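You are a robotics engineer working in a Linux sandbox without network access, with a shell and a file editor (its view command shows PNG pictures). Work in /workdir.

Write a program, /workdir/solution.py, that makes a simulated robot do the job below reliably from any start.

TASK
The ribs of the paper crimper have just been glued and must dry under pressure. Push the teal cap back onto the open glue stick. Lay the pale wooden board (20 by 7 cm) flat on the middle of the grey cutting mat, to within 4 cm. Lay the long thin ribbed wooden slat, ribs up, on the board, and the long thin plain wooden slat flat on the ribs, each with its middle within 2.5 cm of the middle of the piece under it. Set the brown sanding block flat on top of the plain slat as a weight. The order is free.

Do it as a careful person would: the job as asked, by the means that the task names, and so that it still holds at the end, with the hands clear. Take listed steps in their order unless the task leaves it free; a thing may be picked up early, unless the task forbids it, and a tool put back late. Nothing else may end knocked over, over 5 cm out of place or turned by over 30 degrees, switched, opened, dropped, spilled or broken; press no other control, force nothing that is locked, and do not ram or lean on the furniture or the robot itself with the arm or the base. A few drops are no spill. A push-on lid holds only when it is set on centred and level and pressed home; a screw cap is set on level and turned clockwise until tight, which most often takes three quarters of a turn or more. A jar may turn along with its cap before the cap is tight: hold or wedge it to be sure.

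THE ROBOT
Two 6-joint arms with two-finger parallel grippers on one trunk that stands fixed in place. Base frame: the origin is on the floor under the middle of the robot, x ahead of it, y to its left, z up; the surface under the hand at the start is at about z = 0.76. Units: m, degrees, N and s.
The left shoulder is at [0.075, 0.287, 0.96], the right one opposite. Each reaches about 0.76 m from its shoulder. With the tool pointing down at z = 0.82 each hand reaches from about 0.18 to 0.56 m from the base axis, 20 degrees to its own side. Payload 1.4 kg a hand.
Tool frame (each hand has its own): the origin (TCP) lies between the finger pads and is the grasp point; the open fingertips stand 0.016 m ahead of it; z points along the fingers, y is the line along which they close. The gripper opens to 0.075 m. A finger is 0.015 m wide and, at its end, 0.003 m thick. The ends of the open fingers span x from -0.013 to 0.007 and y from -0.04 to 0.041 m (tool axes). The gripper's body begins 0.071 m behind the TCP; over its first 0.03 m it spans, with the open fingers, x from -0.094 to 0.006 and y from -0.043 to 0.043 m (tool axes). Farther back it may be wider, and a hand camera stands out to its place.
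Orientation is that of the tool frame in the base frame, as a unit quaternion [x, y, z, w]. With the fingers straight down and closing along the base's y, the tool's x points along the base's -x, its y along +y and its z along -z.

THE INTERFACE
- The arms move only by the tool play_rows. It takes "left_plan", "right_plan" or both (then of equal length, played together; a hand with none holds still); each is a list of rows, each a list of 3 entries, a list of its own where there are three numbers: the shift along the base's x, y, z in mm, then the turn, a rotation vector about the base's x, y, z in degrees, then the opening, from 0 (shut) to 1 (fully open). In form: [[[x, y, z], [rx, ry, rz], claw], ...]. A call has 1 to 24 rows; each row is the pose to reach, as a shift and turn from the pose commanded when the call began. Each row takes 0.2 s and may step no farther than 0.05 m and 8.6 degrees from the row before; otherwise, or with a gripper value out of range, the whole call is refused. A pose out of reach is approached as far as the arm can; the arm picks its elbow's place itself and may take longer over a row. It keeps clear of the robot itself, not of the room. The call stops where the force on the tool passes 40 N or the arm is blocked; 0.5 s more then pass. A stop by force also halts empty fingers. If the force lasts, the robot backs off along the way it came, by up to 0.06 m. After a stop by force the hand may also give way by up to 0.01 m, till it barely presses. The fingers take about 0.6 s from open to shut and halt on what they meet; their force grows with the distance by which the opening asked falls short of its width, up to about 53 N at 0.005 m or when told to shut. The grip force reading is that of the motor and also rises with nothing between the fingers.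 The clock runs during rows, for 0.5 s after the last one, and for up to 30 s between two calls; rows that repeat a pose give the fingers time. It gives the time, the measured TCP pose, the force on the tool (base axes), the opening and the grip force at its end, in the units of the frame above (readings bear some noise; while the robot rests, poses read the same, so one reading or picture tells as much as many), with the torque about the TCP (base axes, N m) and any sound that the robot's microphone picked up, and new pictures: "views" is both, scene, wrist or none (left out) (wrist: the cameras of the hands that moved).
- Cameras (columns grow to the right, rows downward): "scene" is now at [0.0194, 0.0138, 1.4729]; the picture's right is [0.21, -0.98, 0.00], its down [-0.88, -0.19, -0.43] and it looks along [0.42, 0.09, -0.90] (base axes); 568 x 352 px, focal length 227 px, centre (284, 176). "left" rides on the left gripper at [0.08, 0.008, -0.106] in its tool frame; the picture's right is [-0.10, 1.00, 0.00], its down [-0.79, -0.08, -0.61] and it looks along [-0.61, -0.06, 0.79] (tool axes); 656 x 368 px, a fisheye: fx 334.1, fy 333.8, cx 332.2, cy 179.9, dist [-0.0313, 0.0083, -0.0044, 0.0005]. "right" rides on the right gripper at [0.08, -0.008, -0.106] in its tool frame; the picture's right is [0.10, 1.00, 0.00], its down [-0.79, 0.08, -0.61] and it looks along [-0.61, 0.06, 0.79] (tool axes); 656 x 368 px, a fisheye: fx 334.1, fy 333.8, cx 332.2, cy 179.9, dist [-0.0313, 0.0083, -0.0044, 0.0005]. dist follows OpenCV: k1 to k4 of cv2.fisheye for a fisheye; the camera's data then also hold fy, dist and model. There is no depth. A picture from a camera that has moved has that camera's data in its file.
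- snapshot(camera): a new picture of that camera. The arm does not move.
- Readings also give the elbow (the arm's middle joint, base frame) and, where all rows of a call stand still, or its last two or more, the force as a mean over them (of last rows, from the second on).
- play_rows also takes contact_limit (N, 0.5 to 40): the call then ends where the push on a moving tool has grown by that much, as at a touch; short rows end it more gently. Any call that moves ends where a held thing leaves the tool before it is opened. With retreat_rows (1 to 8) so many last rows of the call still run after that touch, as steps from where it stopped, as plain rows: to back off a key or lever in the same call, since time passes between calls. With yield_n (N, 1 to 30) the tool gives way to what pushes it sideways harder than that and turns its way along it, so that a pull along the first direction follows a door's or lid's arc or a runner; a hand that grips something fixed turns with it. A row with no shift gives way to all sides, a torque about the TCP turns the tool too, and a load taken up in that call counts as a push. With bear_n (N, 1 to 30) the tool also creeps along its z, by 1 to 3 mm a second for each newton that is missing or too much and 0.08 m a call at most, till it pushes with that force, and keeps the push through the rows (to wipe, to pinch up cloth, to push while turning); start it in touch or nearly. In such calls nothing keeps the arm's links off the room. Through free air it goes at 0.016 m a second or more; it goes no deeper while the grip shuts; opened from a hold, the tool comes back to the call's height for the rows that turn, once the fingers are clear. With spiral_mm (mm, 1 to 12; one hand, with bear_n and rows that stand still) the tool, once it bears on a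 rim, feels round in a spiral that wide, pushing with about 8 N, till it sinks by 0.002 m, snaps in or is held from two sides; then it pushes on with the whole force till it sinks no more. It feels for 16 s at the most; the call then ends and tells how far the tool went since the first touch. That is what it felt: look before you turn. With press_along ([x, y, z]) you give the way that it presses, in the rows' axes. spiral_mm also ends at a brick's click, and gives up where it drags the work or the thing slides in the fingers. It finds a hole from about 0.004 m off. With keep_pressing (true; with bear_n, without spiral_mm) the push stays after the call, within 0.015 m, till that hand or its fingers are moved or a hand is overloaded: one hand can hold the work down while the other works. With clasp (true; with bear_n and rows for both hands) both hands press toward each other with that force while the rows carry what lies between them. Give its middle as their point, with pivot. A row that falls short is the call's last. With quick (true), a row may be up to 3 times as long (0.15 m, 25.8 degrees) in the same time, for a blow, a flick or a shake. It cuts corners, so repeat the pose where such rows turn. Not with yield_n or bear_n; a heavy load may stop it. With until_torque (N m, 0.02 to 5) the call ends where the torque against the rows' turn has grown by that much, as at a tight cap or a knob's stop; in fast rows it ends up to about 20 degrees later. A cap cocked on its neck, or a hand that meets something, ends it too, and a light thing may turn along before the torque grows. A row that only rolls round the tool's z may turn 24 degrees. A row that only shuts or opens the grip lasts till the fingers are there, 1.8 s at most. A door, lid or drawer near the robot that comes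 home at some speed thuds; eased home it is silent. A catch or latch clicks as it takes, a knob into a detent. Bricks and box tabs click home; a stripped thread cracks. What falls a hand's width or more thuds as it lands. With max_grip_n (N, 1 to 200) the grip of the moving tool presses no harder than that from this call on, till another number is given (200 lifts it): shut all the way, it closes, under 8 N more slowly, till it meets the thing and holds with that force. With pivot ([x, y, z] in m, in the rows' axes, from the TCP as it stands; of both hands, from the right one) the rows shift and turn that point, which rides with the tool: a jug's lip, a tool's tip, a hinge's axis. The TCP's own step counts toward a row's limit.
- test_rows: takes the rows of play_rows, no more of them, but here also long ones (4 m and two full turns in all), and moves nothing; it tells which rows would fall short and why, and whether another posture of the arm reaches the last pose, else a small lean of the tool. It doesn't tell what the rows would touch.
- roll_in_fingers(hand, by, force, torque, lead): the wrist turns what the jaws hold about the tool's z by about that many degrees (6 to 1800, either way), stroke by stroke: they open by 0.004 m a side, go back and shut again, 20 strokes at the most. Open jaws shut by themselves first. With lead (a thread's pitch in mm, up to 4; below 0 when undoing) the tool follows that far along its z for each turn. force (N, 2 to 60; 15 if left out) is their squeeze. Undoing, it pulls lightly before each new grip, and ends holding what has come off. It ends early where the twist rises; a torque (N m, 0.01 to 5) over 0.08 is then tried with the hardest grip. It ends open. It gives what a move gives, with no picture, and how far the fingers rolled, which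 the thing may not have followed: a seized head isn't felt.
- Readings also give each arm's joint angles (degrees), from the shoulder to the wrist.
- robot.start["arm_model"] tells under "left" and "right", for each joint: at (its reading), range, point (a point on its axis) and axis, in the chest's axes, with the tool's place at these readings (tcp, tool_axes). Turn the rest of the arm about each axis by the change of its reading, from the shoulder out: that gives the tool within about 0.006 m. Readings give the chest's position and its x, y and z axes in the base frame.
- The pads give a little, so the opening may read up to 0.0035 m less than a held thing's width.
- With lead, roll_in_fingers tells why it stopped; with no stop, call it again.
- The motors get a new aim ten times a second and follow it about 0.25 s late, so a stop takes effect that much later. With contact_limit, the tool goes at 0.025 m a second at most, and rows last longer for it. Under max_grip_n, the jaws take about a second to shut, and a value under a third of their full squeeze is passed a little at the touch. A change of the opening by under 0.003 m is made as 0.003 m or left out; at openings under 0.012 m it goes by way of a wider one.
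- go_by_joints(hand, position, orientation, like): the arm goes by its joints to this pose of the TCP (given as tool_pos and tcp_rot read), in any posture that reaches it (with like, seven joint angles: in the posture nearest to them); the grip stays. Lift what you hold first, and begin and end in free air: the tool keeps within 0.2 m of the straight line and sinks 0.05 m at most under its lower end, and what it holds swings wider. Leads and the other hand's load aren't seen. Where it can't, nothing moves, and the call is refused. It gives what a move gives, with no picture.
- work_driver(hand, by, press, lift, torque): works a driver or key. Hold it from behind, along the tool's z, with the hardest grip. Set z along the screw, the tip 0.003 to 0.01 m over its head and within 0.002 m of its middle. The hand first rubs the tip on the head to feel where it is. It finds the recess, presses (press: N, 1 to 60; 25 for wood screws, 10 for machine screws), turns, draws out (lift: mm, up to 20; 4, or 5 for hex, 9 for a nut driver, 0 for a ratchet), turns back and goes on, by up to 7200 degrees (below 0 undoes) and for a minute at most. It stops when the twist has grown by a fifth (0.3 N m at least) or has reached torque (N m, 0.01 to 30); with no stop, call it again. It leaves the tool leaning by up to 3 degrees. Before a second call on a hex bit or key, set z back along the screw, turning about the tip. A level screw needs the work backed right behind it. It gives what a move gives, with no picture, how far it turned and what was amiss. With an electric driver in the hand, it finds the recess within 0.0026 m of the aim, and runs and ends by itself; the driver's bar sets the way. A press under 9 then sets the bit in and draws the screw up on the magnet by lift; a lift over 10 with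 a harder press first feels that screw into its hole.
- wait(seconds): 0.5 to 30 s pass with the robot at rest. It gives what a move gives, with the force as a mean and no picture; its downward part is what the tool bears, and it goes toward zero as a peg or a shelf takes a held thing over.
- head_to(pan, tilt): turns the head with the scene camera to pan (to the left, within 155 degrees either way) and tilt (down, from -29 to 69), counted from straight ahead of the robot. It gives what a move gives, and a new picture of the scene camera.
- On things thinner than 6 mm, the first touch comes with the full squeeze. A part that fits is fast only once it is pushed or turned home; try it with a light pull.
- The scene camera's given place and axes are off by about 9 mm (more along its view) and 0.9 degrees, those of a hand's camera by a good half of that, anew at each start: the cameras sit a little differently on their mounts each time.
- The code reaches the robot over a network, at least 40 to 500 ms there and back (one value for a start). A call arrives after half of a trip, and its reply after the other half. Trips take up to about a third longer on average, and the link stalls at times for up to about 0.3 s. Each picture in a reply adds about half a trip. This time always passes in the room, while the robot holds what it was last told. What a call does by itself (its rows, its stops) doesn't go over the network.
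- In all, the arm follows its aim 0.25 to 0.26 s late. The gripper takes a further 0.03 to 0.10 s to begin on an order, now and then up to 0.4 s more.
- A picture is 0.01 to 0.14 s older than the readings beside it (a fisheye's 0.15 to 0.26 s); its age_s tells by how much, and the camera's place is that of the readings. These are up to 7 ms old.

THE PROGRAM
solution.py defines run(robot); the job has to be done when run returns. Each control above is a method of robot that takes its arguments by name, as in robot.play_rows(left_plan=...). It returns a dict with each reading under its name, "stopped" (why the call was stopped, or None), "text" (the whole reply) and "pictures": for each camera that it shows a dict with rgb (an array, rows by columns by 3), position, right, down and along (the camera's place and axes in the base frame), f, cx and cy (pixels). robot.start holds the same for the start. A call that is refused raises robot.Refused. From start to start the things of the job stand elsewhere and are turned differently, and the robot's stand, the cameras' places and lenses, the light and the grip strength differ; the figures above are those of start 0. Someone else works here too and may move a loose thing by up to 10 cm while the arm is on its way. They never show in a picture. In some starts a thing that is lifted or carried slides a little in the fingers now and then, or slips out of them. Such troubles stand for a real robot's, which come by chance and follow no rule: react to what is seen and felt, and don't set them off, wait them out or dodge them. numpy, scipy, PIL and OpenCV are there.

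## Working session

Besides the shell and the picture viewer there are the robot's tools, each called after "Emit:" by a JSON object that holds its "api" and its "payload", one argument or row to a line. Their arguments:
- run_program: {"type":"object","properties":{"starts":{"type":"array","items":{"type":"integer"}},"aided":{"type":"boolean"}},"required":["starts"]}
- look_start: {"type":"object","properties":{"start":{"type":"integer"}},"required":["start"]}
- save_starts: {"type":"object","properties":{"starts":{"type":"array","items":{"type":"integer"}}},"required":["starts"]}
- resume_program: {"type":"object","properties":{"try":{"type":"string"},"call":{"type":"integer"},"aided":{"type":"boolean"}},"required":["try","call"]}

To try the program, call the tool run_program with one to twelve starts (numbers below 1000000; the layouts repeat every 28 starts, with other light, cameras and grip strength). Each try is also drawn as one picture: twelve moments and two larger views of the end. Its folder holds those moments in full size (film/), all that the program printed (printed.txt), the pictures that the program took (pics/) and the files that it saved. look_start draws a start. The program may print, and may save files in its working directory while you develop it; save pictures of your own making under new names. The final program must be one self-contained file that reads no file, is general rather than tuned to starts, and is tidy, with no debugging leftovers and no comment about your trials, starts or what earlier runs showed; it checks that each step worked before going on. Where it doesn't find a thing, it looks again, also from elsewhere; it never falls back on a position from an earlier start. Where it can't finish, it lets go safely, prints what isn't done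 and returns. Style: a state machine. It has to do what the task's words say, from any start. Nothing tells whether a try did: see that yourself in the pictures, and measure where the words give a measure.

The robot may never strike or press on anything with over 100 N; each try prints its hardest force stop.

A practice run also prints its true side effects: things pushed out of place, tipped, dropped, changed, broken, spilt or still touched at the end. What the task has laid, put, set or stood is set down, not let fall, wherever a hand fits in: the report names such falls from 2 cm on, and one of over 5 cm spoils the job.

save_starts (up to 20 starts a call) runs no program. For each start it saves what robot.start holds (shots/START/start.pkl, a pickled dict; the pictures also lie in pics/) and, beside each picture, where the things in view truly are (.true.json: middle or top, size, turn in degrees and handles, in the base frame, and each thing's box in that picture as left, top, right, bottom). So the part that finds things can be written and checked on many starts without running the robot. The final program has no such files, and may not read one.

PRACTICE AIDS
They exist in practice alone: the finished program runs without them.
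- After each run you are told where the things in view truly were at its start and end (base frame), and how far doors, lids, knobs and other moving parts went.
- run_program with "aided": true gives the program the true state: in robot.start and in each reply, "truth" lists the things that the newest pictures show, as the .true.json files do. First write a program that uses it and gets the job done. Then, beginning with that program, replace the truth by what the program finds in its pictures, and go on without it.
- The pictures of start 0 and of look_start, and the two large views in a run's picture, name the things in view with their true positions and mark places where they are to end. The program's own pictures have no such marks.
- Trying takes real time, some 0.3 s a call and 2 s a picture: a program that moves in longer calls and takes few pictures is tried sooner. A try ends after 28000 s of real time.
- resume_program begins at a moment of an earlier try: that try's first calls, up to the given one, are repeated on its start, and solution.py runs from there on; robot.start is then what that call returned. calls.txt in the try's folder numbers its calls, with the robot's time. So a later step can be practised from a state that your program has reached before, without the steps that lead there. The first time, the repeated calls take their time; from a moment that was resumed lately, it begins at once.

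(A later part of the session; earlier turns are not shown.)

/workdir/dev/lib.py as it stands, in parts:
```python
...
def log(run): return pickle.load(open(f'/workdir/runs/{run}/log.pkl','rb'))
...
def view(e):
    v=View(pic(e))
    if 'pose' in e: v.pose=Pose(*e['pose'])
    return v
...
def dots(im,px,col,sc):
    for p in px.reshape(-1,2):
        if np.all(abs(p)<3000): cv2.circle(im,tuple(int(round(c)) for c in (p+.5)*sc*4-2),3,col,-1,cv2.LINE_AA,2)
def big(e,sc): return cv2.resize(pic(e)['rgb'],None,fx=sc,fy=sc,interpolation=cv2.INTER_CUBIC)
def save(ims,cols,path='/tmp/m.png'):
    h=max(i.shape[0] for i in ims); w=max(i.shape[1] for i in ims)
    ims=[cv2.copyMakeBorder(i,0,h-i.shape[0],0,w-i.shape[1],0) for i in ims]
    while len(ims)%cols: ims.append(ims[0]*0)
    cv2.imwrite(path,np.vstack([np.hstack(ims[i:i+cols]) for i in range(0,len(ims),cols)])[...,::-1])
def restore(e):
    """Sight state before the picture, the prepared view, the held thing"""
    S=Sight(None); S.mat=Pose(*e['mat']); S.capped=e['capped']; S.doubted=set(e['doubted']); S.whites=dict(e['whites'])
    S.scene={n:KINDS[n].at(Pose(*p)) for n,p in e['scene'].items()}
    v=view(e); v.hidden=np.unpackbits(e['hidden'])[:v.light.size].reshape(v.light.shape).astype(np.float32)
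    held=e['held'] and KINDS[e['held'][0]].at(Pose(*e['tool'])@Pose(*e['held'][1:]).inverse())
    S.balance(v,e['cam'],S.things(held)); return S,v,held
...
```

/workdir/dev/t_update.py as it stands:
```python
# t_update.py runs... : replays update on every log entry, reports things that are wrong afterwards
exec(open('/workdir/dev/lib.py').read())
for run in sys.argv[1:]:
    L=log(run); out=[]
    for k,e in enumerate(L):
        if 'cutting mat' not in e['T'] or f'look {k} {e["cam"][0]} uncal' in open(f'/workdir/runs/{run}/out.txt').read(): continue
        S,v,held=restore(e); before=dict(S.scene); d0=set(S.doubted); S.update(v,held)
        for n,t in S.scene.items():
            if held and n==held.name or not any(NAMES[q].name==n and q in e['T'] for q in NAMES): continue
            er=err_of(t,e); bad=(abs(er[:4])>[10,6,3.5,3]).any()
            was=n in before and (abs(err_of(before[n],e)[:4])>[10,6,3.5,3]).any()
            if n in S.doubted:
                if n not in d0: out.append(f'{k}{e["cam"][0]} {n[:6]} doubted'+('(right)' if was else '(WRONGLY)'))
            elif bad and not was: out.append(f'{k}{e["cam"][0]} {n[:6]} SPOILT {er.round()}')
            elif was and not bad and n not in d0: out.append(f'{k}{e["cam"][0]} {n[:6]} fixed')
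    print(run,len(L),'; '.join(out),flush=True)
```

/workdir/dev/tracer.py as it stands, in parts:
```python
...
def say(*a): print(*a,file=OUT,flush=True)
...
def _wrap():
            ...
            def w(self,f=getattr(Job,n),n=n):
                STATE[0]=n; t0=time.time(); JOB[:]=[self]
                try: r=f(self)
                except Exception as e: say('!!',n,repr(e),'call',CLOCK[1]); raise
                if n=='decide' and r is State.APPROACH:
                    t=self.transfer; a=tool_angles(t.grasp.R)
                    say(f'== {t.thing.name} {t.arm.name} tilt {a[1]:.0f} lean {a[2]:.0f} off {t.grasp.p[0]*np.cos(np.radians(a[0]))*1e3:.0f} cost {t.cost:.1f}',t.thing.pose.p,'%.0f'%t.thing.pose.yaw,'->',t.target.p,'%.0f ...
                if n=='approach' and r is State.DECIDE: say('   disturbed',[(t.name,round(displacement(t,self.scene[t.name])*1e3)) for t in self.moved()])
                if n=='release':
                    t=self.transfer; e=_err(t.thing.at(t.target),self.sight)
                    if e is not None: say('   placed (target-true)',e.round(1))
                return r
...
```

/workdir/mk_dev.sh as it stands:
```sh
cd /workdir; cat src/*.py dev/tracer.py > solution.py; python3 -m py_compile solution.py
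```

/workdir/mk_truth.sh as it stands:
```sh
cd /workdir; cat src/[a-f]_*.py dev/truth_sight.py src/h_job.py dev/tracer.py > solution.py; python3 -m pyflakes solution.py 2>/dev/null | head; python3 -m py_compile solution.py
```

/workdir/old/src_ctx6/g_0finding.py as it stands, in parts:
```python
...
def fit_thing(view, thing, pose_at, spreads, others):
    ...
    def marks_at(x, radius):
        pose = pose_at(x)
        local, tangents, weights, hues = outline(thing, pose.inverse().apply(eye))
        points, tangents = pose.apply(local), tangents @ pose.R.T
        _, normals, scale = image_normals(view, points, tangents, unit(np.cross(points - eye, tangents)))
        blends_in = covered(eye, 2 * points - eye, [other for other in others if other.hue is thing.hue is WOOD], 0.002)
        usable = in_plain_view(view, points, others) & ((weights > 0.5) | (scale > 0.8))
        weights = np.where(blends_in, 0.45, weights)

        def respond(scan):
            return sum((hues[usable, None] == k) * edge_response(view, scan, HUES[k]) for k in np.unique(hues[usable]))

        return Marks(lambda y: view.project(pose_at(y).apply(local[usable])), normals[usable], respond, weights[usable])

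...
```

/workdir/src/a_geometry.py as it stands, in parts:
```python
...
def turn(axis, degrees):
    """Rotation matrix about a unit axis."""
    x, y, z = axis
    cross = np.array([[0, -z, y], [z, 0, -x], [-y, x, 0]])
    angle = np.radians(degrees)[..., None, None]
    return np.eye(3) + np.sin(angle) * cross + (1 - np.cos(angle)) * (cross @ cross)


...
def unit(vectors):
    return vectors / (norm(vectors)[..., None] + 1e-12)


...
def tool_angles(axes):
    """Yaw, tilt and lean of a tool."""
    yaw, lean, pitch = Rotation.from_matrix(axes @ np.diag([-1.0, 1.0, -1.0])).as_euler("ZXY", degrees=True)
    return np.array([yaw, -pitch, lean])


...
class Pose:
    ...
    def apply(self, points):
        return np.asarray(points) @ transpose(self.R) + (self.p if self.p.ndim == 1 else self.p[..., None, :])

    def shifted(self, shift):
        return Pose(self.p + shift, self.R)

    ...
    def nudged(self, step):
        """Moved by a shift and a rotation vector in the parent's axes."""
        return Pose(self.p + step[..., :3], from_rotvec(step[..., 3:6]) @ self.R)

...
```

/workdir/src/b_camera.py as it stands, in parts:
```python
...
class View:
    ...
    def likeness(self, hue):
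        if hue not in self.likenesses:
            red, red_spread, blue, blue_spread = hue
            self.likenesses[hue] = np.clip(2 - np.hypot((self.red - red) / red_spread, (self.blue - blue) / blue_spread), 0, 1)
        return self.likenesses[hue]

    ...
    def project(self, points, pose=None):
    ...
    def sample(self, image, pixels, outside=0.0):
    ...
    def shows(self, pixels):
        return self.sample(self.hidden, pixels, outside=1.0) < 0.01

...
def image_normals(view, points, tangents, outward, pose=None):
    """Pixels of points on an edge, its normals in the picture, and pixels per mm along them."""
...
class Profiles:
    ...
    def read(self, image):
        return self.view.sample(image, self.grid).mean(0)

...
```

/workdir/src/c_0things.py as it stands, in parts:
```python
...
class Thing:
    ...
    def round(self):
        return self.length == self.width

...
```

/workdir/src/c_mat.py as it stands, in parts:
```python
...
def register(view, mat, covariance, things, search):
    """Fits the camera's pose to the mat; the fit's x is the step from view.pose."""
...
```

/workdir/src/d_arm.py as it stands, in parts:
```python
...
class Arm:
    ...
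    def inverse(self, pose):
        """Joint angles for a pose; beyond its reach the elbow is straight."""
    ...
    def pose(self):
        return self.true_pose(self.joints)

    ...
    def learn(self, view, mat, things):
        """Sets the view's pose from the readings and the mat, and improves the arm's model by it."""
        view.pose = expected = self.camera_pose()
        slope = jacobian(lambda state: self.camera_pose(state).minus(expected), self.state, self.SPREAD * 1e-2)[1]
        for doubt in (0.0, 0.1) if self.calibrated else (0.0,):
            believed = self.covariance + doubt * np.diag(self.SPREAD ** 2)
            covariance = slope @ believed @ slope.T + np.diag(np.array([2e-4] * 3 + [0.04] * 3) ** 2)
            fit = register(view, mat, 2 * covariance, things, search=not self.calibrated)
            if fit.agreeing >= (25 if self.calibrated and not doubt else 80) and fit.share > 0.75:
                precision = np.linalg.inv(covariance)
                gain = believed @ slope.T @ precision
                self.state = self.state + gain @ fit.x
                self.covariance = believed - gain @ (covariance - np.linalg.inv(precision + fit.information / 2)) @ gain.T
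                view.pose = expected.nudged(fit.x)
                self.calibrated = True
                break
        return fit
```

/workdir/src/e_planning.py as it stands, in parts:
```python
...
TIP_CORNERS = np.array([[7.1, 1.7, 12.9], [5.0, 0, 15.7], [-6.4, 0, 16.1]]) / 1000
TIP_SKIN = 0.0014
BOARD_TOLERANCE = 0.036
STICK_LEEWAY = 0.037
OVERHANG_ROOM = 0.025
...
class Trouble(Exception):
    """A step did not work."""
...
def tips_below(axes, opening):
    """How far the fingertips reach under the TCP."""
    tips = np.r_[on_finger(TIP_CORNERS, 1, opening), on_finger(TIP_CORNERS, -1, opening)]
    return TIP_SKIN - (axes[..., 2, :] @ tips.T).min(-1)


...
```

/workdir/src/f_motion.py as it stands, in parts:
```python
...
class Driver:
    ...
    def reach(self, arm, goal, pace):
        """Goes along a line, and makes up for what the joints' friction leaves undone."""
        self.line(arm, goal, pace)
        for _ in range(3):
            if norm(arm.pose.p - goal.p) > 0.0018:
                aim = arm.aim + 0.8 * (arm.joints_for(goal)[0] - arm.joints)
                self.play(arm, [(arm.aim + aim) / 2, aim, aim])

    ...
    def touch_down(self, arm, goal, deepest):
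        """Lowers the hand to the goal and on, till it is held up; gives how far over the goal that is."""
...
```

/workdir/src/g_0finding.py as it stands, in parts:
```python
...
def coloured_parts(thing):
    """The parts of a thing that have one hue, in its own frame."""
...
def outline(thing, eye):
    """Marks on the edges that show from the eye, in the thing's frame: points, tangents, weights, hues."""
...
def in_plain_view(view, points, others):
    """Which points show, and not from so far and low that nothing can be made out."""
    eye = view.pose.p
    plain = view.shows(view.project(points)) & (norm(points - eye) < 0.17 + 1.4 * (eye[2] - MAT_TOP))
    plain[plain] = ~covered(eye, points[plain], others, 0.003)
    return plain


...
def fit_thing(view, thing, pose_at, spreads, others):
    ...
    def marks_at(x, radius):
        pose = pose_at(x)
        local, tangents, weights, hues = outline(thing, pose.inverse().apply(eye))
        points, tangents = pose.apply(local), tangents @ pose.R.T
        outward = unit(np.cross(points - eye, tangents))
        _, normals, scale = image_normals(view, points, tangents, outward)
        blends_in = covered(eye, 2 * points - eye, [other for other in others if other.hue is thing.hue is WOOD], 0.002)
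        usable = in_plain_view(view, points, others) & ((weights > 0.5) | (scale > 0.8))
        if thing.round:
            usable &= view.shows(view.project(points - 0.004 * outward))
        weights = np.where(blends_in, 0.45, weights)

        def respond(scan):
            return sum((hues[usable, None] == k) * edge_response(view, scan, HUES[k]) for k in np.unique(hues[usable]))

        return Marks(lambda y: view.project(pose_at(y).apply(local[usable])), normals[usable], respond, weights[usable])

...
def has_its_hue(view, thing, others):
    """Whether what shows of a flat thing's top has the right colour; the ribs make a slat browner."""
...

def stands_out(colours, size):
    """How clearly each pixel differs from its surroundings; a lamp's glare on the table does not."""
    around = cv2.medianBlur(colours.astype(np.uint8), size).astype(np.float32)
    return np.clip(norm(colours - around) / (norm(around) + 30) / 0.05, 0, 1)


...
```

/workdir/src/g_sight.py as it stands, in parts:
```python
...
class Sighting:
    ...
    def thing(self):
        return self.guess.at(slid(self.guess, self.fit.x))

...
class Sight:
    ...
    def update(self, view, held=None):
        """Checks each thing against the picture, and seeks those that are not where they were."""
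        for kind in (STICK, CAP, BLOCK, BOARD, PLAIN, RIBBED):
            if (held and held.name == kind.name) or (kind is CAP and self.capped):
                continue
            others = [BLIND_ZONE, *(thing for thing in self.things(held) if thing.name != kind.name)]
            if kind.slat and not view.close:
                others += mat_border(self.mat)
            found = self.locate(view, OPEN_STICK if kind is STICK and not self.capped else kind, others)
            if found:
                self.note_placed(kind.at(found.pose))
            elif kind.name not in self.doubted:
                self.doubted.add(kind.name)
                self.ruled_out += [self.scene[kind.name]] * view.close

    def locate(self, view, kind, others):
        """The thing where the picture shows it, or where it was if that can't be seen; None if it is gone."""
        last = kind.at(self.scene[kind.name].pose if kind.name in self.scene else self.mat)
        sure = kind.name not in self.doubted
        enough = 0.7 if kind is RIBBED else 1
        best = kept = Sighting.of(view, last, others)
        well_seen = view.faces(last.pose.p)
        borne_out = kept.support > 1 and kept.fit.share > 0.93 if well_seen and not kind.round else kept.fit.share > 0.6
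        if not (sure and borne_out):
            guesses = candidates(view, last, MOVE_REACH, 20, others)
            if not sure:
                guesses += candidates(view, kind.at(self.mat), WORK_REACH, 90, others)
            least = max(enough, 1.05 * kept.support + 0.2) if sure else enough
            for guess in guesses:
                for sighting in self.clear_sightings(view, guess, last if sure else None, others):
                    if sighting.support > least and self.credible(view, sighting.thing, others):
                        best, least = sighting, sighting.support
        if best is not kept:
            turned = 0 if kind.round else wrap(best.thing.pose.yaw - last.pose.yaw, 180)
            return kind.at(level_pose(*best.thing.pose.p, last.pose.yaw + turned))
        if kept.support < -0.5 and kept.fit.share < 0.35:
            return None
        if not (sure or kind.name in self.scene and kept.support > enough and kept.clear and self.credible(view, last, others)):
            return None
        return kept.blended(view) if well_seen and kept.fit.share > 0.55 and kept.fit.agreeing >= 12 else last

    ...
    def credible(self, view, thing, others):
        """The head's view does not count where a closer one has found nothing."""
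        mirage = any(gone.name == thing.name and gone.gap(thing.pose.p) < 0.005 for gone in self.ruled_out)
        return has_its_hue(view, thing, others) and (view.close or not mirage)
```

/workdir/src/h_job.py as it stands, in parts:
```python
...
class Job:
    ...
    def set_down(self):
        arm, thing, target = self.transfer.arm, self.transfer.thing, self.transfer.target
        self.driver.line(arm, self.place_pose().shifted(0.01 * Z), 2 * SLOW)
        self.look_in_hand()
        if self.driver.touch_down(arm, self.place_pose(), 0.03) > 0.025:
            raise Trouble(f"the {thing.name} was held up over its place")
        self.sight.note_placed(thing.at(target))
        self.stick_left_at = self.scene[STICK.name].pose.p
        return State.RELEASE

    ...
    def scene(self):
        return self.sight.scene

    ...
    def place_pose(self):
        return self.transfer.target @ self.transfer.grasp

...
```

```bash
cd /workdir; cat dev/one.py; python3 dev/one.py 022_start59 "glue stick" 53;  python3 dev/one.py 023_start70 "glue stick" 38; grep -c "\['" runs/02[0-3]*/out.txt | head -0; grep -H "disturbed" runs/02[0-3]*/out.txt | cut -c6-100; cat > /tmp/a.py <<'E'
exec(open('/workdir/dev/lib.py').read())
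ims=[]
for run,k in (('022_start59',53),('023_start70',38)):
    e=log(run)[k]; S,v,held=restore(e); t=S.scene[STICK.name]; p=t.pose
    im=big(e,1); px=v.project(p.apply(outline(t,p.inverse().apply(v.pose.p))[0])); dots(im,px[v.shows(px)],(255,0,0),1); ims.append(im)
save(ims,2)
E
python3 /tmp/a.py
```

```text
# one.py run name k,k : verbose locate
exec(open('/workdir/dev/lib.py').read())
L=log(sys.argv[1]); ims=[]; _of=Sighting.of
def of(view,guess,others):
    r=_of(view,guess,others)
    if guess.name.startswith(sys.argv[2]):
        first=not ims or ims[-1][0]!=k
        print(k,'kept' if first else 'cand','guess',err_of(guess,e).round(),'fit',err_of(r.thing,e).round(),r.fit.agreeing,r.fit.expected,'sup %.2f'%r.support,'clear',r.clear,'hue',has_its_hue(view,r.thing,others),'sd',(np.sqrt(np.diag(np.linalg.inv(r.fit.information+np.eye(3))))[:2]*1e3).round(1))
        if first: ims.append((k,big(e,1.5)))
        p=r.thing.pose; dots(ims[-1][1],view.project(p.apply(outline(guess,p.inverse().apply(view.pose.p))[0])),(255,0,0) if first else (0,0,255),1.5)
    return r
Sighting.of=staticmethod(of)
for k in map(int,sys.argv[3].split(',')):
    e=L[k]; S,v,held=restore(e); S.update(v,held); print('  ->',[(n,err_of(t,e).round()) for n,t in S.scene.items() if n.startswith(sys.argv[2])],S.missing())
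save([i for _,i in ims],min(2,len(ims)))
53 kept guess [1. 3. 0. 0. 0.] fit [2. 2. 0. 0. 0.] 2 19 sup -1.20 clear False hue True sd [ 39.7 964.3]
53 cand guess [24.  4.  0.  0.  0.] fit [24. 10.  0.  0.  0.] 11 30 sup -0.64 clear False hue True sd [0.3 0.6]
53 cand guess [74. 70.  0.  0.  0.] fit [74. 70.  0.  0.  0.] 0 35 sup -2.80 clear False hue True sd [1000. 1000.]
53 cand guess [50. 55.  0.  0.  0.] fit [51. 54.  0.  0.  0.] 3 23 sup -1.36 clear False hue True sd [ 39.7 997.9]
53 cand guess [56. 19.  0.  0.  0.] fit [55. 23.  0.  0.  0.] 12 45 sup -1.68 clear False hue True sd [347.8 887.6]
  -> [('glue stick', array([1., 3., 0., 0., 0.]))] ['glue stick']
38 kept guess [1. 1. 0. 0. 0.] fit [1. 1. 0. 0. 0.] 8 25 sup -0.72 clear False hue True sd [0.6 1.4]
38 cand guess [ 9. 27.  0.  0.  0.] fit [10. 23.  0.  0.  0.] 14 36 sup -0.64 clear False hue True sd [0.3 0.7]
38 cand guess [5. 6. 0. 0. 0.] fit [3. 7. 0. 0. 0.] 8 32 sup -1.28 clear False hue True sd [365.8 921.4]
38 cand guess [ 0. 57.  0.  0.  0.] fit [ 4. 56.  0.  0.  0.] 6 28 sup -1.28 clear False hue True sd [650.8 755.4]
38 cand guess [11. 80.  0.  0.  0.] fit [11. 80.  0.  0.  0.] 0 35 sup -2.80 clear False hue True sd [1000. 1000.]
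  -> [('glue stick', array([1., 1., 0., 0., 0.]))] ['glue stick']
020_start41/out.txt:   disturbed [('plain slat', 13)]
020_start41/out.txt:   disturbed [('plain slat', 31)]
020_start43/out.txt:   disturbed [('board', 85)]
020_start46/out.txt:   disturbed [('board', 54)]
021_start41/out.txt:   disturbed [('ribbed slat', 1)]
021_start51/out.txt:   disturbed [('board', 52)]
021_start55/out.txt:   disturbed [('plain slat', 0)]
021_start55/out.txt:   disturbed [('plain slat', 0)]
021_start55/out.txt:   disturbed [('plain slat', 0)]
021_start55/out.txt:   disturbed [('plain slat', 0)]
021_start55/out.txt:   disturbed [('plain slat', 0)]
021_start55/out.txt:   disturbed [('plain slat', 0)]
021_start55/out.txt:   disturbed [('plain slat', 0)]
021_start55/out.txt:   disturbed [('plain slat', 0)]
021_start55/out.txt:   disturbed [('plain slat', 0)]
021_start55/out.txt:   disturbed [('plain slat', 0)]
021_start55/out.txt:   disturbed [('plain slat', 0)]
021_start55/out.txt:   disturbed [('plain slat', 0)]
021_start55/out.txt:   disturbed [('plain slat', 0)]
021_start55/out.txt:   disturbed [('plain slat', 0)]
021_start55/out.txt:   disturbed [('plain slat', 0)]
021_start55/out.txt:   disturbed [('plain slat', 0)]
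021_start55/out.txt:   disturbed [('plain slat', 0)]
021_start55/out.txt:   disturbed [('plain slat', 0)]
021_start55/out.txt:   disturbed [('plain slat', 0)]
021_start55/out.txt:   disturbed [('plain slat', 0)]
021_start55/out.txt:   disturbed [('plain slat', 0)]
021_start55/out.txt:   disturbed [('plain slat', 0)]
021_start55/out.txt:   disturbed [('plain slat', 0)]
021_start55/out.txt:   disturbed [('plain slat', 0)]
021_start55/out.txt:   disturbed [('plain slat', 0)]
021_start55/out.txt:   disturbed [('plain slat', 0)]
021_start55/out.txt:   disturbed [('plain slat', 0)]
021_start55/out.txt:   disturbed [('plain slat', 0)]
021_start55/out.txt:   disturbed [('plain slat', 0)]
021_start61/out.txt:   disturbed [('ribbed slat', 76)]
021_start61/out.txt:   disturbed [('ribbed slat', 23)]
022_start56/out.txt:   disturbed [('sanding block', 59)]
022_start62/out.txt:   disturbed [('ribbed slat', 21)]
022_start62/out.txt:   disturbed [('sanding block', 93)]
022_start67/out.txt:   disturbed [('board', 79)]
022_start68/out.txt:   disturbed [('sanding block', 90)]
023_start70/out.txt:   disturbed [('ribbed slat', 35)]
023_start70/out.txt:   disturbed [('plain slat', 0)]
023_start72/out.txt:   disturbed [('board', 82)]
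023_start74/out.txt:   disturbed [('board', 59)]
023_start80/out.txt:   disturbed [('sanding block', 64)]
```

View /tmp/m.png

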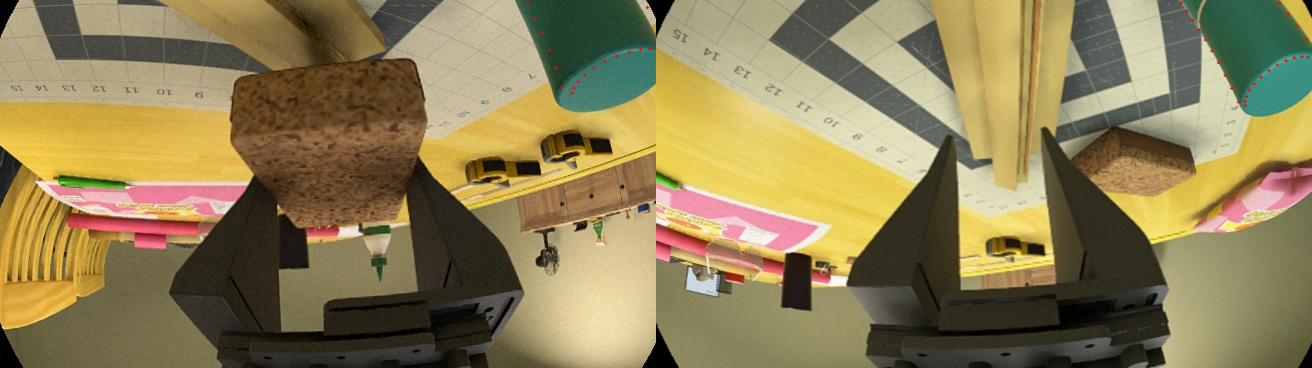

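```bash
cd /workdir; python3 - <<'E'
def sub(f,a,b):
    s=open('src/'+f).read(); assert s.count(a)==1,(f,a,s.count(a)); open('src/'+f,'w').write(s.replace(a,b))
sub('g_0finding.py','''        outward = unit(np.cross(points - eye, tangents))
        _, normals, scale = image_normals(view, points, tangents, outward)
''','''        _, normals, scale = image_normals(view, points, tangents, unit(np.cross(points - eye, tangents)))
''')
sub('g_0finding.py','''        if thing.round:
            usable &= view.shows(view.project(points - 0.004 * outward))
''','')
sub('g_0finding.py','''def stands_out(''','''def may_still_stand(view, thing, others):
    """Whether an upright thing's colour shows along its axis, as far as that is in view."""
    part = coloured_parts(thing)[0]
    points = thing.pose.apply(np.linspace(part.bottom, part.top, 12)[:, None] * Z)
    pixels = view.project(points[in_plain_view(view, points, others)])
    return len(pixels) < 3 or view.sample(view.likeness(part.hue), pixels).mean() > 0.5


def stands_out(''')
sub('g_sight.py','''        if kept.support < -0.5 and kept.fit.share < 0.35:
''','''        if kept.support < -0.5 and kept.fit.share < 0.35 and not (kind.round and may_still_stand(view, last, others)):
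''')
sub('g_sight.py','''            elif kind.name not in self.doubted:
''','''            elif kind.name not in self.doubted and self.times_missed(self.scene[kind.name]) < 2:
''')
sub('g_sight.py','''        mirage = any(gone.name == thing.name and gone.gap(thing.pose.p) < 0.005 for gone in self.ruled_out)
        return has_its_hue(view, thing, others) and (view.close or not mirage)
''','''        return has_its_hue(view, thing, others) and (view.close or not self.times_missed(thing))

    def times_missed(self, thing):
        """How often a hand's view has missed the thing at this place; if it is found there time and again, that view errs."""
        return sum(gone.name == thing.name and gone.gap(thing.pose.p) < 0.005 for gone in self.ruled_out)
''')
sub('d_arm.py','''        for doubt in (0.0, 0.1) if self.calibrated else (0.0,):
            believed = self.covariance + doubt * np.diag(self.SPREAD ** 2)
            covariance = slope @ believed @ slope.T + np.diag(np.array([2e-4] * 3 + [0.04] * 3) ** 2)
            fit = register(view, mat, 2 * covariance, things, search=not self.calibrated)
            if fit.agreeing >= (25 if self.calibrated and not doubt else 80) and fit.share > 0.75:
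                precision = np.linalg.inv(covariance)
                gain = believed @ slope.T @ precision
                self.state = self.state + gain @ fit.x
                self.covariance = believed - gain @ (covariance - np.linalg.inv(precision + fit.information / 2)) @ gain.T
                view.pose = expected.nudged(fit.x)
                self.calibrated = True
                break
        return fit
''','''        best = None
        for doubt in (0.0, 0.015, 0.1) if self.calibrated else (0.0,):
            believed = self.covariance + doubt * np.diag(self.SPREAD ** 2)
            covariance = slope @ believed @ slope.T + np.diag(np.array([2e-4] * 3 + [0.04] * 3) ** 2)
            fit = register(view, mat, 2 * covariance, things, search=not self.calibrated)
            sound = fit.agreeing >= (25 if self.calibrated and not doubt else 80) and fit.share > 0.75
            if sound and (best is None or fit.support > 1.08 * best[0].support):
                best = fit, believed, covariance
            if best and best[0].share > 0.94:
                break
        if best:
            fit, believed, covariance = best
            precision = np.linalg.inv(covariance)
            gain = believed @ slope.T @ precision
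            self.state = self.state + gain @ fit.x
            self.covariance = believed - gain @ (covariance - np.linalg.inv(precision + fit.information / 2)) @ gain.T
            view.pose = expected.nudged(fit.x)
            self.calibrated = True
        return fit
''')
sub('h_job.py','''        if self.driver.touch_down(arm, self.place_pose(), 0.03) > 0.025:
            raise Trouble(f"the {thing.name} was held up over its place")
''','''        goal = self.place_pose()
        if thing.slat:
            # Fingertips that touched the piece beneath would drag it along as they open.
            tips = goal.p[2] - tips_below(goal.R, thing.width) - target.p[2]
            self.driver.reach(arm, goal.shifted(max(TIP_CLEARANCE - tips, 0) * Z), SLOW)
        else:
            self.driver.touch_down(arm, goal, 0.03)
        if arm.pose.p[2] - goal.p[2] > 0.025:
            raise Trouble(f"the {thing.name} was held up over its place")
''')
sub('e_planning.py','''TIP_SKIN = 0.0014
''','''TIP_SKIN = 0.0014
TIP_CLEARANCE = 0.002
''')
s=open('dev/tracer.py').read()
s=s.replace('''                if n=='release':''','''                if n=='set_down':
                    t=self.transfer; g=self.place_pose(); a=t.arm.pose
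                    if t.thing.slat: say('   touch',((a.p-g.p)@turn(Z,tool_angles(g.R)[0])*1e3).round(1),'tips %.1f'%((a.p[2]-tips_below(a.R,.02)-t.target.p[2])*1e3),'F',t.arm.force)
                if n=='release':''')
open('dev/tracer.py','w').write(s)
E
sh mk_dev.sh; OMP_NUM_THREADS=1 python3 dev/t_update.py 022_start62 & OMP_NUM_THREADS=1 python3 dev/t_update.py 022_start59; wait
```

```text
022_start59 59 
022_start62 68 22r ribbed fixed; 54r sandin fixed
```

Emit:
{"api": "run_program", "payload": {
  "starts": [70,63,76,77,81,83,84,85,86,87,88,89],
  "aided": true
}}

```text
start 70: the program ran to its end; ended at 633 s after 118 calls; force stops 0; side effects: none; picture: runs/026_start70/film.png
truly, at the start (base frame, m): glue stick middle [0.415, 0.029, 0.806], turned -59.0 degrees; scrap board middle [0.494, -0.153, 0.768], turned -112.0 degrees; cutting mat top [0.517, 0.019, 0.762], turned -45.0 degrees; three-rib crimper slat middle [0.772, -0.161, 0.762], turned 45.0 degrees; spare slat middle [0.43, 0.228, 0.762], turned 45.0 degrees; sanding block middle [0.602, 0.157, 0.777], turned 83.0 degrees; glue stick cap middle [0.332, -0.021, 0.774], turned -45.0 degrees; cutting mat middle [0.517, 0.019, 0.761], turned -45.0 degrees
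truly, at the end (base frame, m): glue stick middle [0.415, 0.029, 0.806], turned -59.0 degrees; scrap board middle [0.517, -0.005, 0.768], turned -160.0 degrees; cutting mat top [0.517, 0.019, 0.762], turned -45.0 degrees; three-rib crimper slat middle [0.829, -0.109, 0.762], turned 45.0 degrees; spare slat middle [0.43, 0.228, 0.762], turned 45.0 degrees; sanding block middle [0.602, 0.157, 0.777], turned 83.0 degrees; glue stick cap middle [0.415, 0.029, 0.844], turned -108.0 degrees
truly, parts that move: pen button slides from 0 (shut) to 5 (open) mm: -0 at the start, -0 to -0 on the way, -0 at the end
DECIDE: there is no way to move the ribbed slat
DECIDE: there is no way to move the ribbed slat
DECIDE: there is no way to move the ribbed slat
DECIDE: there is no way to move the ribbed slat
DECIDE: there is no way to move the ribbed slat
DECIDE: there is no way to move the ribbed slat
DECIDE: there is no way to move the ribbed slat
DECIDE: there is no way to move the ribbed slat
DECIDE: there is no way to move the ribbed slat
DECIDE: there is no way to move the ribbed slat
DECIDE: there is no way to move the ribbed slat
DECIDE: there is no way to move the ribbed slat
DECIDE: there is no way to move the ribbed slat
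DECIDE: there is no way to move the ribbed slat
DECIDE: there is no way to move the ribbed slat
Not done: the ribbed slat is not in its place; the plain slat is not in its place; the sanding block is not in its place

start 63: the program ran to its end; ended at 642 s after 303 calls; force stops 0; side effects: none; picture: runs/026_start63/film.png
truly, at the start (base frame, m): glue stick middle [0.313, -0.06, 0.806], turned -43.0 degrees; scrap board middle [0.533, -0.096, 0.768], turned 105.0 degrees; cutting mat top [0.552, -0.017, 0.762], turned -45.0 degrees; three-rib crimper slat middle [0.677, -0.294, 0.762], turned 45.0 degrees; spare slat middle [0.346, 0.062, 0.762], turned 45.0 degrees; sanding block middle [0.6, 0.157, 0.777], turned 126.0 degrees; glue stick cap middle [0.368, -0.057, 0.774], turned -45.0 degrees; cutting mat middle [0.552, -0.017, 0.761], turned -45.0 degrees
truly, at the end (base frame, m): glue stick middle [0.313, -0.06, 0.806], turned -43.0 degrees; scrap board middle [0.545, -0.009, 0.768], turned 172.0 degrees; cutting mat top [0.552, -0.017, 0.762], turned -45.0 degrees; three-rib crimper slat middle [0.544, -0.006, 0.776], turned -9.0 degrees; spare slat middle [0.544, -0.006, 0.78], turned -9.0 degrees; sanding block middle [0.541, -0.005, 0.797], turned 171.0 degrees; glue stick cap middle [0.313, -0.06, 0.844], turned -15.0 degrees
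truly, parts that move: pen button slides from 0 (shut) to 5 (open) mm: -0 at the start, -0 to -0 on the way, -0 at the end; spring clamp arm turns from 0 (shut) to 36 (open) degrees: -0 at the start, -0 to -0 on the way, -0 at the end; spring clamp arm turns from 0 (shut) to 36 (open) degrees: -0 at the start, -0 to -0 on the way, -0 at the end; spring clamp arm turns from 0 (shut) to 36 (open) degrees: -0 at the start, -0 to -0 on the way, -0 at the end
CARRY: there is no way to carry the ribbed slat
SURVEY: the right arm was stopped: stopped in row 17 (right hand): the arm was blocked; the commanded pose is now the measured one
GRASP: the right arm was stopped: out of reach
Done: the cap is on, and the board, both slats and the block are stacked on the mat.

start 76: the program ran to its end; ended at 427 s after 222 calls; force stops 0; side effects: none; picture: runs/026_start76/film.png
truly, at the start (base frame, m): glue stick middle [0.359, 0.035, 0.806], turned 52.0 degrees; scrap board middle [0.415, -0.085, 0.768], turned 164.0 degrees; cutting mat top [0.479, -0.002, 0.762], turned -90.0 degrees; three-rib crimper slat middle [0.542, -0.309, 0.762], turned 0.0 degrees; spare slat middle [0.388, 0.274, 0.762], turned 0.0 degrees; sanding block middle [0.573, 0.077, 0.777], turned 113.0 degrees; glue stick cap middle [0.32, 0.1, 0.774], turned -90.0 degrees; cutting mat middle [0.479, -0.002, 0.761], turned -90.0 degrees; pen button middle [0.268, -0.397, 0.767], slid to -0.0 (shut 0.0, open 0.005); ballpoint pen middle [0.333, -0.407, 0.768], turned 171.0 degrees
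truly, at the end (base frame, m): glue stick middle [0.359, 0.035, 0.806], turned 52.0 degrees; scrap board middle [0.478, -0.003, 0.768], turned 130.0 degrees; cutting mat top [0.479, -0.002, 0.762], turned -90.0 degrees; three-rib crimper slat middle [0.478, -0.004, 0.776], turned -49.0 degrees; spare slat middle [0.479, -0.003, 0.78], turned -50.0 degrees; sanding block middle [0.475, -0.002, 0.797], turned 130.0 degrees; pen button middle [0.268, -0.397, 0.767], slid to -0.0 (shut 0.0, open 0.005); ballpoint pen middle [0.333, -0.407, 0.768], turned 171.0 degrees; pink bag print middle [0.437, -0.551, 0.771], its own corners [[0.257, -0.733, 0.76], [0.671, -0.653, 0.76], [0.616, -0.369, 0.76], [0.202, -0.449, 0.76]], 100% lying open; glue stick cap middle [0.359, 0.035, 0.844], turned -90.0 degrees
truly, parts that move: pen button slides from 0 (shut) to 5 (open) mm: -0 at the start, -0 to -0 on the way, -0 at the end; spring clamp arm turns from 0 (shut) to 36 (open) degrees: -0 at the start, -0 to -0 on the way, -0 at the end; spring clamp arm turns from 0 (shut) to 36 (open) degrees: -0 at the start, -0 to -0 on the way, -0 at the end; spring clamp arm turns from 0 (shut) to 36 (open) degrees: -0 at the start, -0 to -0 on the way, -0 at the end
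Done: the cap is on, and the board, both slats and the block are stacked on the mat.

start 77: the program ran to its end; ended at 594 s after 248 calls; force stops 0; side effects: none; picture: runs/026_start77/film.png
truly, at the start (base frame, m): glue stick middle [0.49, 0.066, 0.806], turned -94.0 degrees; scrap board middle [0.458, -0.156, 0.768], turned -2.0 degrees; cutting mat top [0.517, 0.019, 0.762], turned -45.0 degrees; three-rib crimper slat middle [0.73, -0.042, 0.762], turned 45.0 degrees; spare slat middle [0.373, 0.265, 0.762], turned 45.0 degrees; sanding block middle [0.588, 0.063, 0.777], turned -138.0 degrees; glue stick cap middle [0.332, -0.021, 0.774], turned -45.0 degrees; cutting mat middle [0.517, 0.019, 0.761], turned -45.0 degrees
truly, at the end (base frame, m): glue stick middle [0.491, 0.065, 0.806], turned -94.0 degrees; scrap board middle [0.518, -0.008, 0.768], turned 61.0 degrees; cutting mat top [0.517, 0.019, 0.762], turned -45.0 degrees; three-rib crimper slat middle [0.518, -0.007, 0.776], turned 61.0 degrees; spare slat middle [0.52, -0.006, 0.78], turned 60.0 degrees; sanding block middle [0.516, -0.008, 0.797], turned -120.0 degrees
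truly, parts that move: pen button slides from 0 (shut) to 5 (open) mm: -0 at the start, -0 to -0 on the way, -0 at the end; spring clamp arm turns from 0 (shut) to 36 (open) degrees: -0 at the start, -0 to -0 on the way, -0 at the end; spring clamp arm turns from 0 (shut) to 36 (open) degrees: -0 at the start, -0 to -0 on the way, -0 at the end
Done: the cap is on, and the board, both slats and the block are stacked on the mat.

start 81: the program ran to its end; ended at 456 s after 250 calls; force stops 0; side effects: none; picture: runs/026_start81/film.png
truly, at the start (base frame, m): glue stick middle [0.48, -0.098, 0.806], turned -66.0 degrees; scrap board middle [0.384, -0.218, 0.768], turned 87.0 degrees; cutting mat top [0.482, -0.088, 0.762], turned -45.0 degrees; three-rib crimper slat middle [0.664, -0.231, 0.762], turned 45.0 degrees; spare slat middle [0.401, 0.127, 0.762], turned 45.0 degrees; sanding block middle [0.527, 0.127, 0.777], turned 57.0 degrees; glue stick cap middle [0.297, -0.127, 0.774], turned -45.0 degrees; cutting mat middle [0.482, -0.088, 0.761], turned -45.0 degrees
truly, at the end (base frame, m): glue stick middle [0.473, -0.134, 0.806], turned -67.0 degrees; scrap board middle [0.461, -0.07, 0.768], turned -11.0 degrees; cutting mat top [0.482, -0.088, 0.762], turned -45.0 degrees; three-rib crimper slat middle [0.461, -0.07, 0.776], turned -10.0 degrees; spare slat middle [0.458, -0.07, 0.78], turned -10.0 degrees; sanding block middle [0.459, -0.071, 0.797], turned -10.0 degrees; glue stick cap middle [0.473, -0.134, 0.844], turned -104.0 degrees; cutting mat middle [0.482, -0.088, 0.761], turned -45.0 degrees
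truly, parts that move: pen button slides from 0 (shut) to 5 (open) mm: -0 at the start, -0 to -0 on the way, -0 at the end; spring clamp arm turns from 0 (shut) to 36 (open) degrees: -0 at the start, -0 to -0 on the way, -0 at the end; spring clamp arm turns from 0 (shut) to 36 (open) degrees: -0 at the start, -0 to -0 on the way, -0 at the end; spring clamp arm turns from 0 (shut) to 36 (open) degrees: -0 at the start, -0 to -0 on the way, -0 at the end
Done: the cap is on, and the board, both slats and the block are stacked on the mat.

start 83: the program ran to its end; ended at 536 s after 272 calls; force stops 0; side effects: none; picture: runs/026_start83/film.png
truly, at the start (base frame, m): glue stick middle [0.349, 0.006, 0.806], turned 163.0 degrees; scrap board middle [0.479, -0.122, 0.768], turned 72.0 degrees; cutting mat top [0.482, -0.017, 0.762], turned -45.0 degrees; three-rib crimper slat middle [0.743, -0.203, 0.762], turned 45.0 degrees; spare slat middle [0.283, 0.192, 0.762], turned 45.0 degrees; sanding block middle [0.462, 0.075, 0.777], turned -67.0 degrees; glue stick cap middle [0.297, -0.057, 0.774], turned -45.0 degrees; cutting mat middle [0.482, -0.017, 0.761], turned -45.0 degrees
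truly, at the end (base frame, m): glue stick middle [0.349, 0.006, 0.806], turned 163.0 degrees; scrap board middle [0.481, -0.017, 0.768], turned 110.0 degrees; cutting mat top [0.482, -0.017, 0.762], turned -45.0 degrees; three-rib crimper slat middle [0.48, -0.014, 0.776], turned 111.0 degrees; spare slat middle [0.481, -0.018, 0.78], turned 110.0 degrees; sanding block middle [0.484, -0.018, 0.797], turned -70.0 degrees; glue stick cap middle [0.349, 0.006, 0.844], turned -135.0 degrees
truly, parts that move: pen button slides from 0 (shut) to 5 (open) mm: -0 at the start, -0 to -0 on the way, -0 at the end; spring clamp arm turns from 0 (shut) to 36 (open) degrees: -0 at the start, -0 to -0 on the way, -0 at the end; spring clamp arm turns from 0 (shut) to 36 (open) degrees: -0 at the start, -0 to -0 on the way, -0 at the end; spring clamp arm turns from 0 (shut) to 36 (open) degrees: -0 at the start, -0 to -0 on the way, -0 at the end
Done: the cap is on, and the board, both slats and the block are stacked on the mat.

start 84: the program ran to its end; ended at 522 s after 239 calls; force stops 0; side effects: none; picture: runs/026_start84/film.png
truly, at the start (base frame, m): glue stick middle [0.377, -0.049, 0.806], turned -26.0 degrees; scrap board middle [0.427, -0.136, 0.768], turned -153.0 degrees; cutting mat top [0.446, 0.019, 0.762], turned -45.0 degrees; three-rib crimper slat middle [0.612, -0.061, 0.762], turned 45.0 degrees; spare slat middle [0.358, 0.261, 0.762], turned 45.0 degrees; sanding block middle [0.443, 0.122, 0.777], turned 43.0 degrees; glue stick cap middle [0.262, -0.021, 0.774], turned -45.0 degrees; cutting mat middle [0.446, 0.019, 0.761], turned -45.0 degrees
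truly, at the end (base frame, m): glue stick middle [0.378, -0.049, 0.806], turned -26.0 degrees; scrap board middle [0.457, 0.029, 0.768], turned 160.0 degrees; three-rib crimper slat middle [0.457, 0.028, 0.776], turned -20.0 degrees; spare slat middle [0.457, 0.028, 0.78], turned -20.0 degrees; sanding block middle [0.454, 0.028, 0.797], turned -20.0 degrees; glue stick cap middle [0.378, -0.049, 0.844], turned 0.0 degrees; finished prop bag middle [0.601, 0.531, 0.783]
truly, parts that move: pen button slides from 0 (shut) to 5 (open) mm: -0 at the start, -0 to -0 on the way, -0 at the end; spring clamp arm turns from 0 (shut) to 36 (open) degrees: -0 at the start, -0 to -0 on the way, -0 at the end; spring clamp arm turns from 0 (shut) to 36 (open) degrees: -0 at the start, -0 to -0 on the way, -0 at the end; spring clamp arm turns from 0 (shut) to 36 (open) degrees: -0 at the start, -0 to -0 on the way, -0 at the end
Done: the cap is on, and the board, both slats and the block are stacked on the mat.

start 85: the program ran to its end; ended at 400 s after 213 calls; force stops 0; side effects: none; picture: runs/026_start85/film.png
truly, at the start (base frame, m): glue stick middle [0.392, 0.072, 0.806], turned -90.0 degrees; scrap board middle [0.482, -0.166, 0.768], turned 35.0 degrees; cutting mat top [0.517, 0.019, 0.762], turned -45.0 degrees; three-rib crimper slat middle [0.731, -0.16, 0.762], turned 45.0 degrees; spare slat middle [0.385, 0.142, 0.762], turned 45.0 degrees; sanding block middle [0.598, 0.078, 0.777], turned 16.0 degrees; glue stick cap middle [0.332, -0.021, 0.774], turned -45.0 degrees; cutting mat middle [0.517, 0.019, 0.761], turned -45.0 degrees
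truly, at the end (base frame, m): glue stick middle [0.392, 0.072, 0.806], turned -90.0 degrees; scrap board middle [0.503, 0.02, 0.768], turned 100.0 degrees; three-rib crimper slat middle [0.502, 0.02, 0.776], turned 100.0 degrees; spare slat middle [0.504, 0.018, 0.78], turned -80.0 degrees; sanding block middle [0.503, 0.02, 0.797], turned -80.0 degrees; glue stick cap middle [0.392, 0.072, 0.844], turned -45.0 degrees
truly, parts that move: pen button slides from 0 (shut) to 5 (open) mm: -0 at the start, -0 to -0 on the way, -0 at the end; spring clamp arm turns from 0 (shut) to 36 (open) degrees: -0 at the start, -0 to -0 on the way, -0 at the end; spring clamp arm turns from 0 (shut) to 36 (open) degrees: -0 at the start, -0 to -0 on the way, -0 at the end; spring clamp arm turns from 0 (shut) to 36 (open) degrees: -0 at the start, -0 to -0 on the way, -0 at the end
Done: the cap is on, and the board, both slats and the block are stacked on the mat.

start 86: the program ran to its end; ended at 472 s after 225 calls; force stops 0; side effects: none; picture: runs/026_start86/film.png
truly, at the start (base frame, m): glue stick middle [0.283, -0.107, 0.806], turned 60.0 degrees; scrap board middle [0.457, -0.165, 0.768], turned 50.0 degrees; cutting mat top [0.482, -0.017, 0.762], turned -45.0 degrees; three-rib crimper slat middle [0.583, -0.164, 0.762], turned 45.0 degrees; spare slat middle [0.32, 0.089, 0.762], turned 45.0 degrees; sanding block middle [0.477, 0.091, 0.777], turned -21.0 degrees; glue stick cap middle [0.297, -0.057, 0.774], turned -45.0 degrees; cutting mat middle [0.482, -0.017, 0.761], turned -45.0 degrees
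truly, at the end (base frame, m): glue stick middle [0.284, -0.109, 0.806], turned 61.0 degrees; scrap board middle [0.481, -0.018, 0.768], turned -1.0 degrees; three-rib crimper slat middle [0.481, -0.018, 0.776], turned 0.0 degrees; spare slat middle [0.48, -0.018, 0.78], turned 0.0 degrees; sanding block middle [0.477, -0.02, 0.797], turned 0.0 degrees; glue stick cap middle [0.284, -0.109, 0.844], turned 0.0 degrees
truly, parts that move: pen button slides from 0 (shut) to 5 (open) mm: -0 at the start, -0 to -0 on the way, -0 at the end; spring clamp arm turns from 0 (shut) to 36 (open) degrees: -0 at the start, -0 to -0 on the way, -0 at the end; spring clamp arm turns from 0 (shut) to 36 (open) degrees: -0 at the start, -0 to -0 on the way, -0 at the end; spring clamp arm turns from 0 (shut) to 36 (open) degrees: -0 at the start, -0 to -0 on the way, -0 at the end
CARRY: the right arm was stopped: stopped in row 7 (right hand): the held thing left the tool; the commanded pose is now the measured one
Done: the cap is on, and the board, both slats and the block are stacked on the mat.

start 87: the program ran to its end; ended at 576 s after 251 calls; force stops 0; side effects: none; picture: runs/026_start87/film.png
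truly, at the start (base frame, m): glue stick middle [0.513, 0.105, 0.806], turned -107.0 degrees; scrap board middle [0.488, -0.066, 0.768], turned 58.0 degrees; cutting mat top [0.517, 0.019, 0.762], turned -45.0 degrees; three-rib crimper slat middle [0.616, -0.278, 0.762], turned 45.0 degrees; spare slat middle [0.379, 0.205, 0.762], turned 45.0 degrees; sanding block middle [0.598, 0.209, 0.777], turned 81.0 degrees; glue stick cap middle [0.332, -0.021, 0.774], turned -45.0 degrees; cutting mat middle [0.517, 0.019, 0.761], turned -45.0 degrees
truly, at the end (base frame, m): glue stick middle [0.514, 0.105, 0.806], turned -107.0 degrees; scrap board middle [0.515, 0.004, 0.768], turned 11.0 degrees; three-rib crimper slat middle [0.515, 0.004, 0.776], turned 11.0 degrees; spare slat middle [0.515, 0.005, 0.78], turned 10.0 degrees; sanding block middle [0.513, 0.005, 0.797], turned -169.0 degrees
truly, parts that move: pen button slides from 0 (shut) to 5 (open) mm: -0 at the start, -0 to -0 on the way, -0 at the end; spring clamp arm turns from 0 (shut) to 36 (open) degrees: -0 at the start, -0 to -0 on the way, -0 at the end; spring clamp arm turns from 0 (shut) to 36 (open) degrees: -0 at the start, -0 to -0 on the way, -0 at the end; spring clamp arm turns from 0 (shut) to 36 (open) degrees: -0 at the start, -0 to -0 on the way, -0 at the end
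Done: the cap is on, and the board, both slats and the block are stacked on the mat.

start 88: the program ran to its end; ended at 485 s after 249 calls; force stops 0; side effects: none; picture: runs/026_start88/film.png
truly, at the start (base frame, m): glue stick middle [0.544, 0.087, 0.806], turned 154.0 degrees; scrap board middle [0.45, -0.146, 0.768], turned -33.0 degrees; cutting mat top [0.517, 0.019, 0.762], turned -45.0 degrees; three-rib crimper slat middle [0.601, -0.197, 0.762], turned 45.0 degrees; spare slat middle [0.346, 0.202, 0.762], turned 45.0 degrees; sanding block middle [0.486, 0.155, 0.777], turned -164.0 degrees; glue stick cap middle [0.332, -0.021, 0.774], turned -45.0 degrees; cutting mat middle [0.517, 0.019, 0.761], turned -45.0 degrees
truly, at the end (base frame, m): glue stick middle [0.544, 0.087, 0.806], turned 154.0 degrees; scrap board middle [0.504, 0.011, 0.768], turned 20.0 degrees; three-rib crimper slat middle [0.503, 0.012, 0.776], turned 21.0 degrees; spare slat middle [0.504, 0.013, 0.78], turned 21.0 degrees; sanding block middle [0.506, 0.013, 0.797], turned -159.0 degrees
truly, parts that move: pen button slides from 0 (shut) to 5 (open) mm: -0 at the start, -0 to -0 on the way, -0 at the end; spring clamp arm turns from 0 (shut) to 36 (open) degrees: -0 at the start, -0 to -0 on the way, -0 at the end; spring clamp arm turns from 0 (shut) to 36 (open) degrees: -0 at the start, -0 to -0 on the way, -0 at the end; spring clamp arm turns from 0 (shut) to 36 (open) degrees: -0 at the start, -0 to -0 on the way, -0 at the end
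CARRY: the right arm was stopped: stopped in row 7 (right hand): the held thing left the tool; the commanded pose is now the measured one
Done: the cap is on, and the board, both slats and the block are stacked on the mat.

start 89: the program ran to its end; ended at 447 s after 218 calls; force stops 0; side effects: none; picture: runs/026_start89/film.png
truly, at the start (base frame, m): glue stick middle [0.346, -0.028, 0.806], turned 134.0 degrees; scrap board middle [0.411, -0.186, 0.768], turned -43.0 degrees; cutting mat top [0.482, -0.017, 0.762], turned -45.0 degrees; three-rib crimper slat middle [0.645, -0.19, 0.762], turned 45.0 degrees; spare slat middle [0.273, 0.106, 0.762], turned 45.0 degrees; sanding block middle [0.583, 0.091, 0.777], turned 158.0 degrees; glue stick cap middle [0.297, -0.057, 0.774], turned -45.0 degrees; cutting mat middle [0.482, -0.017, 0.761], turned -45.0 degrees
truly, at the end (base frame, m): glue stick middle [0.345, -0.027, 0.806], turned 134.0 degrees; scrap board middle [0.481, -0.018, 0.768], turned -29.0 degrees; cutting mat top [0.482, -0.017, 0.762], turned -45.0 degrees; three-rib crimper slat middle [0.48, -0.017, 0.776], turned -29.0 degrees; spare slat middle [0.48, -0.017, 0.78], turned 151.0 degrees; sanding block middle [0.478, -0.016, 0.797], turned 151.0 degrees; glue stick cap middle [0.345, -0.027, 0.844], turned 33.0 degrees
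truly, parts that move: pen button slides from 0 (shut) to 5 (open) mm: -0 at the start, -0 to -0 on the way, -0 at the end; spring clamp arm turns from 0 (shut) to 36 (open) degrees: -0 at the start, -0 to -0 on the way, -0 at the end; spring clamp arm turns from 0 (shut) to 36 (open) degrees: -0 at the start, -0 to -0 on the way, -0 at the end; spring clamp arm turns from 0 (shut) to 36 (open) degrees: -0 at the start, -0 to -0 on the way, -0 at the end
Done: the cap is on, and the board, both slats and the block are stacked on the mat.
```

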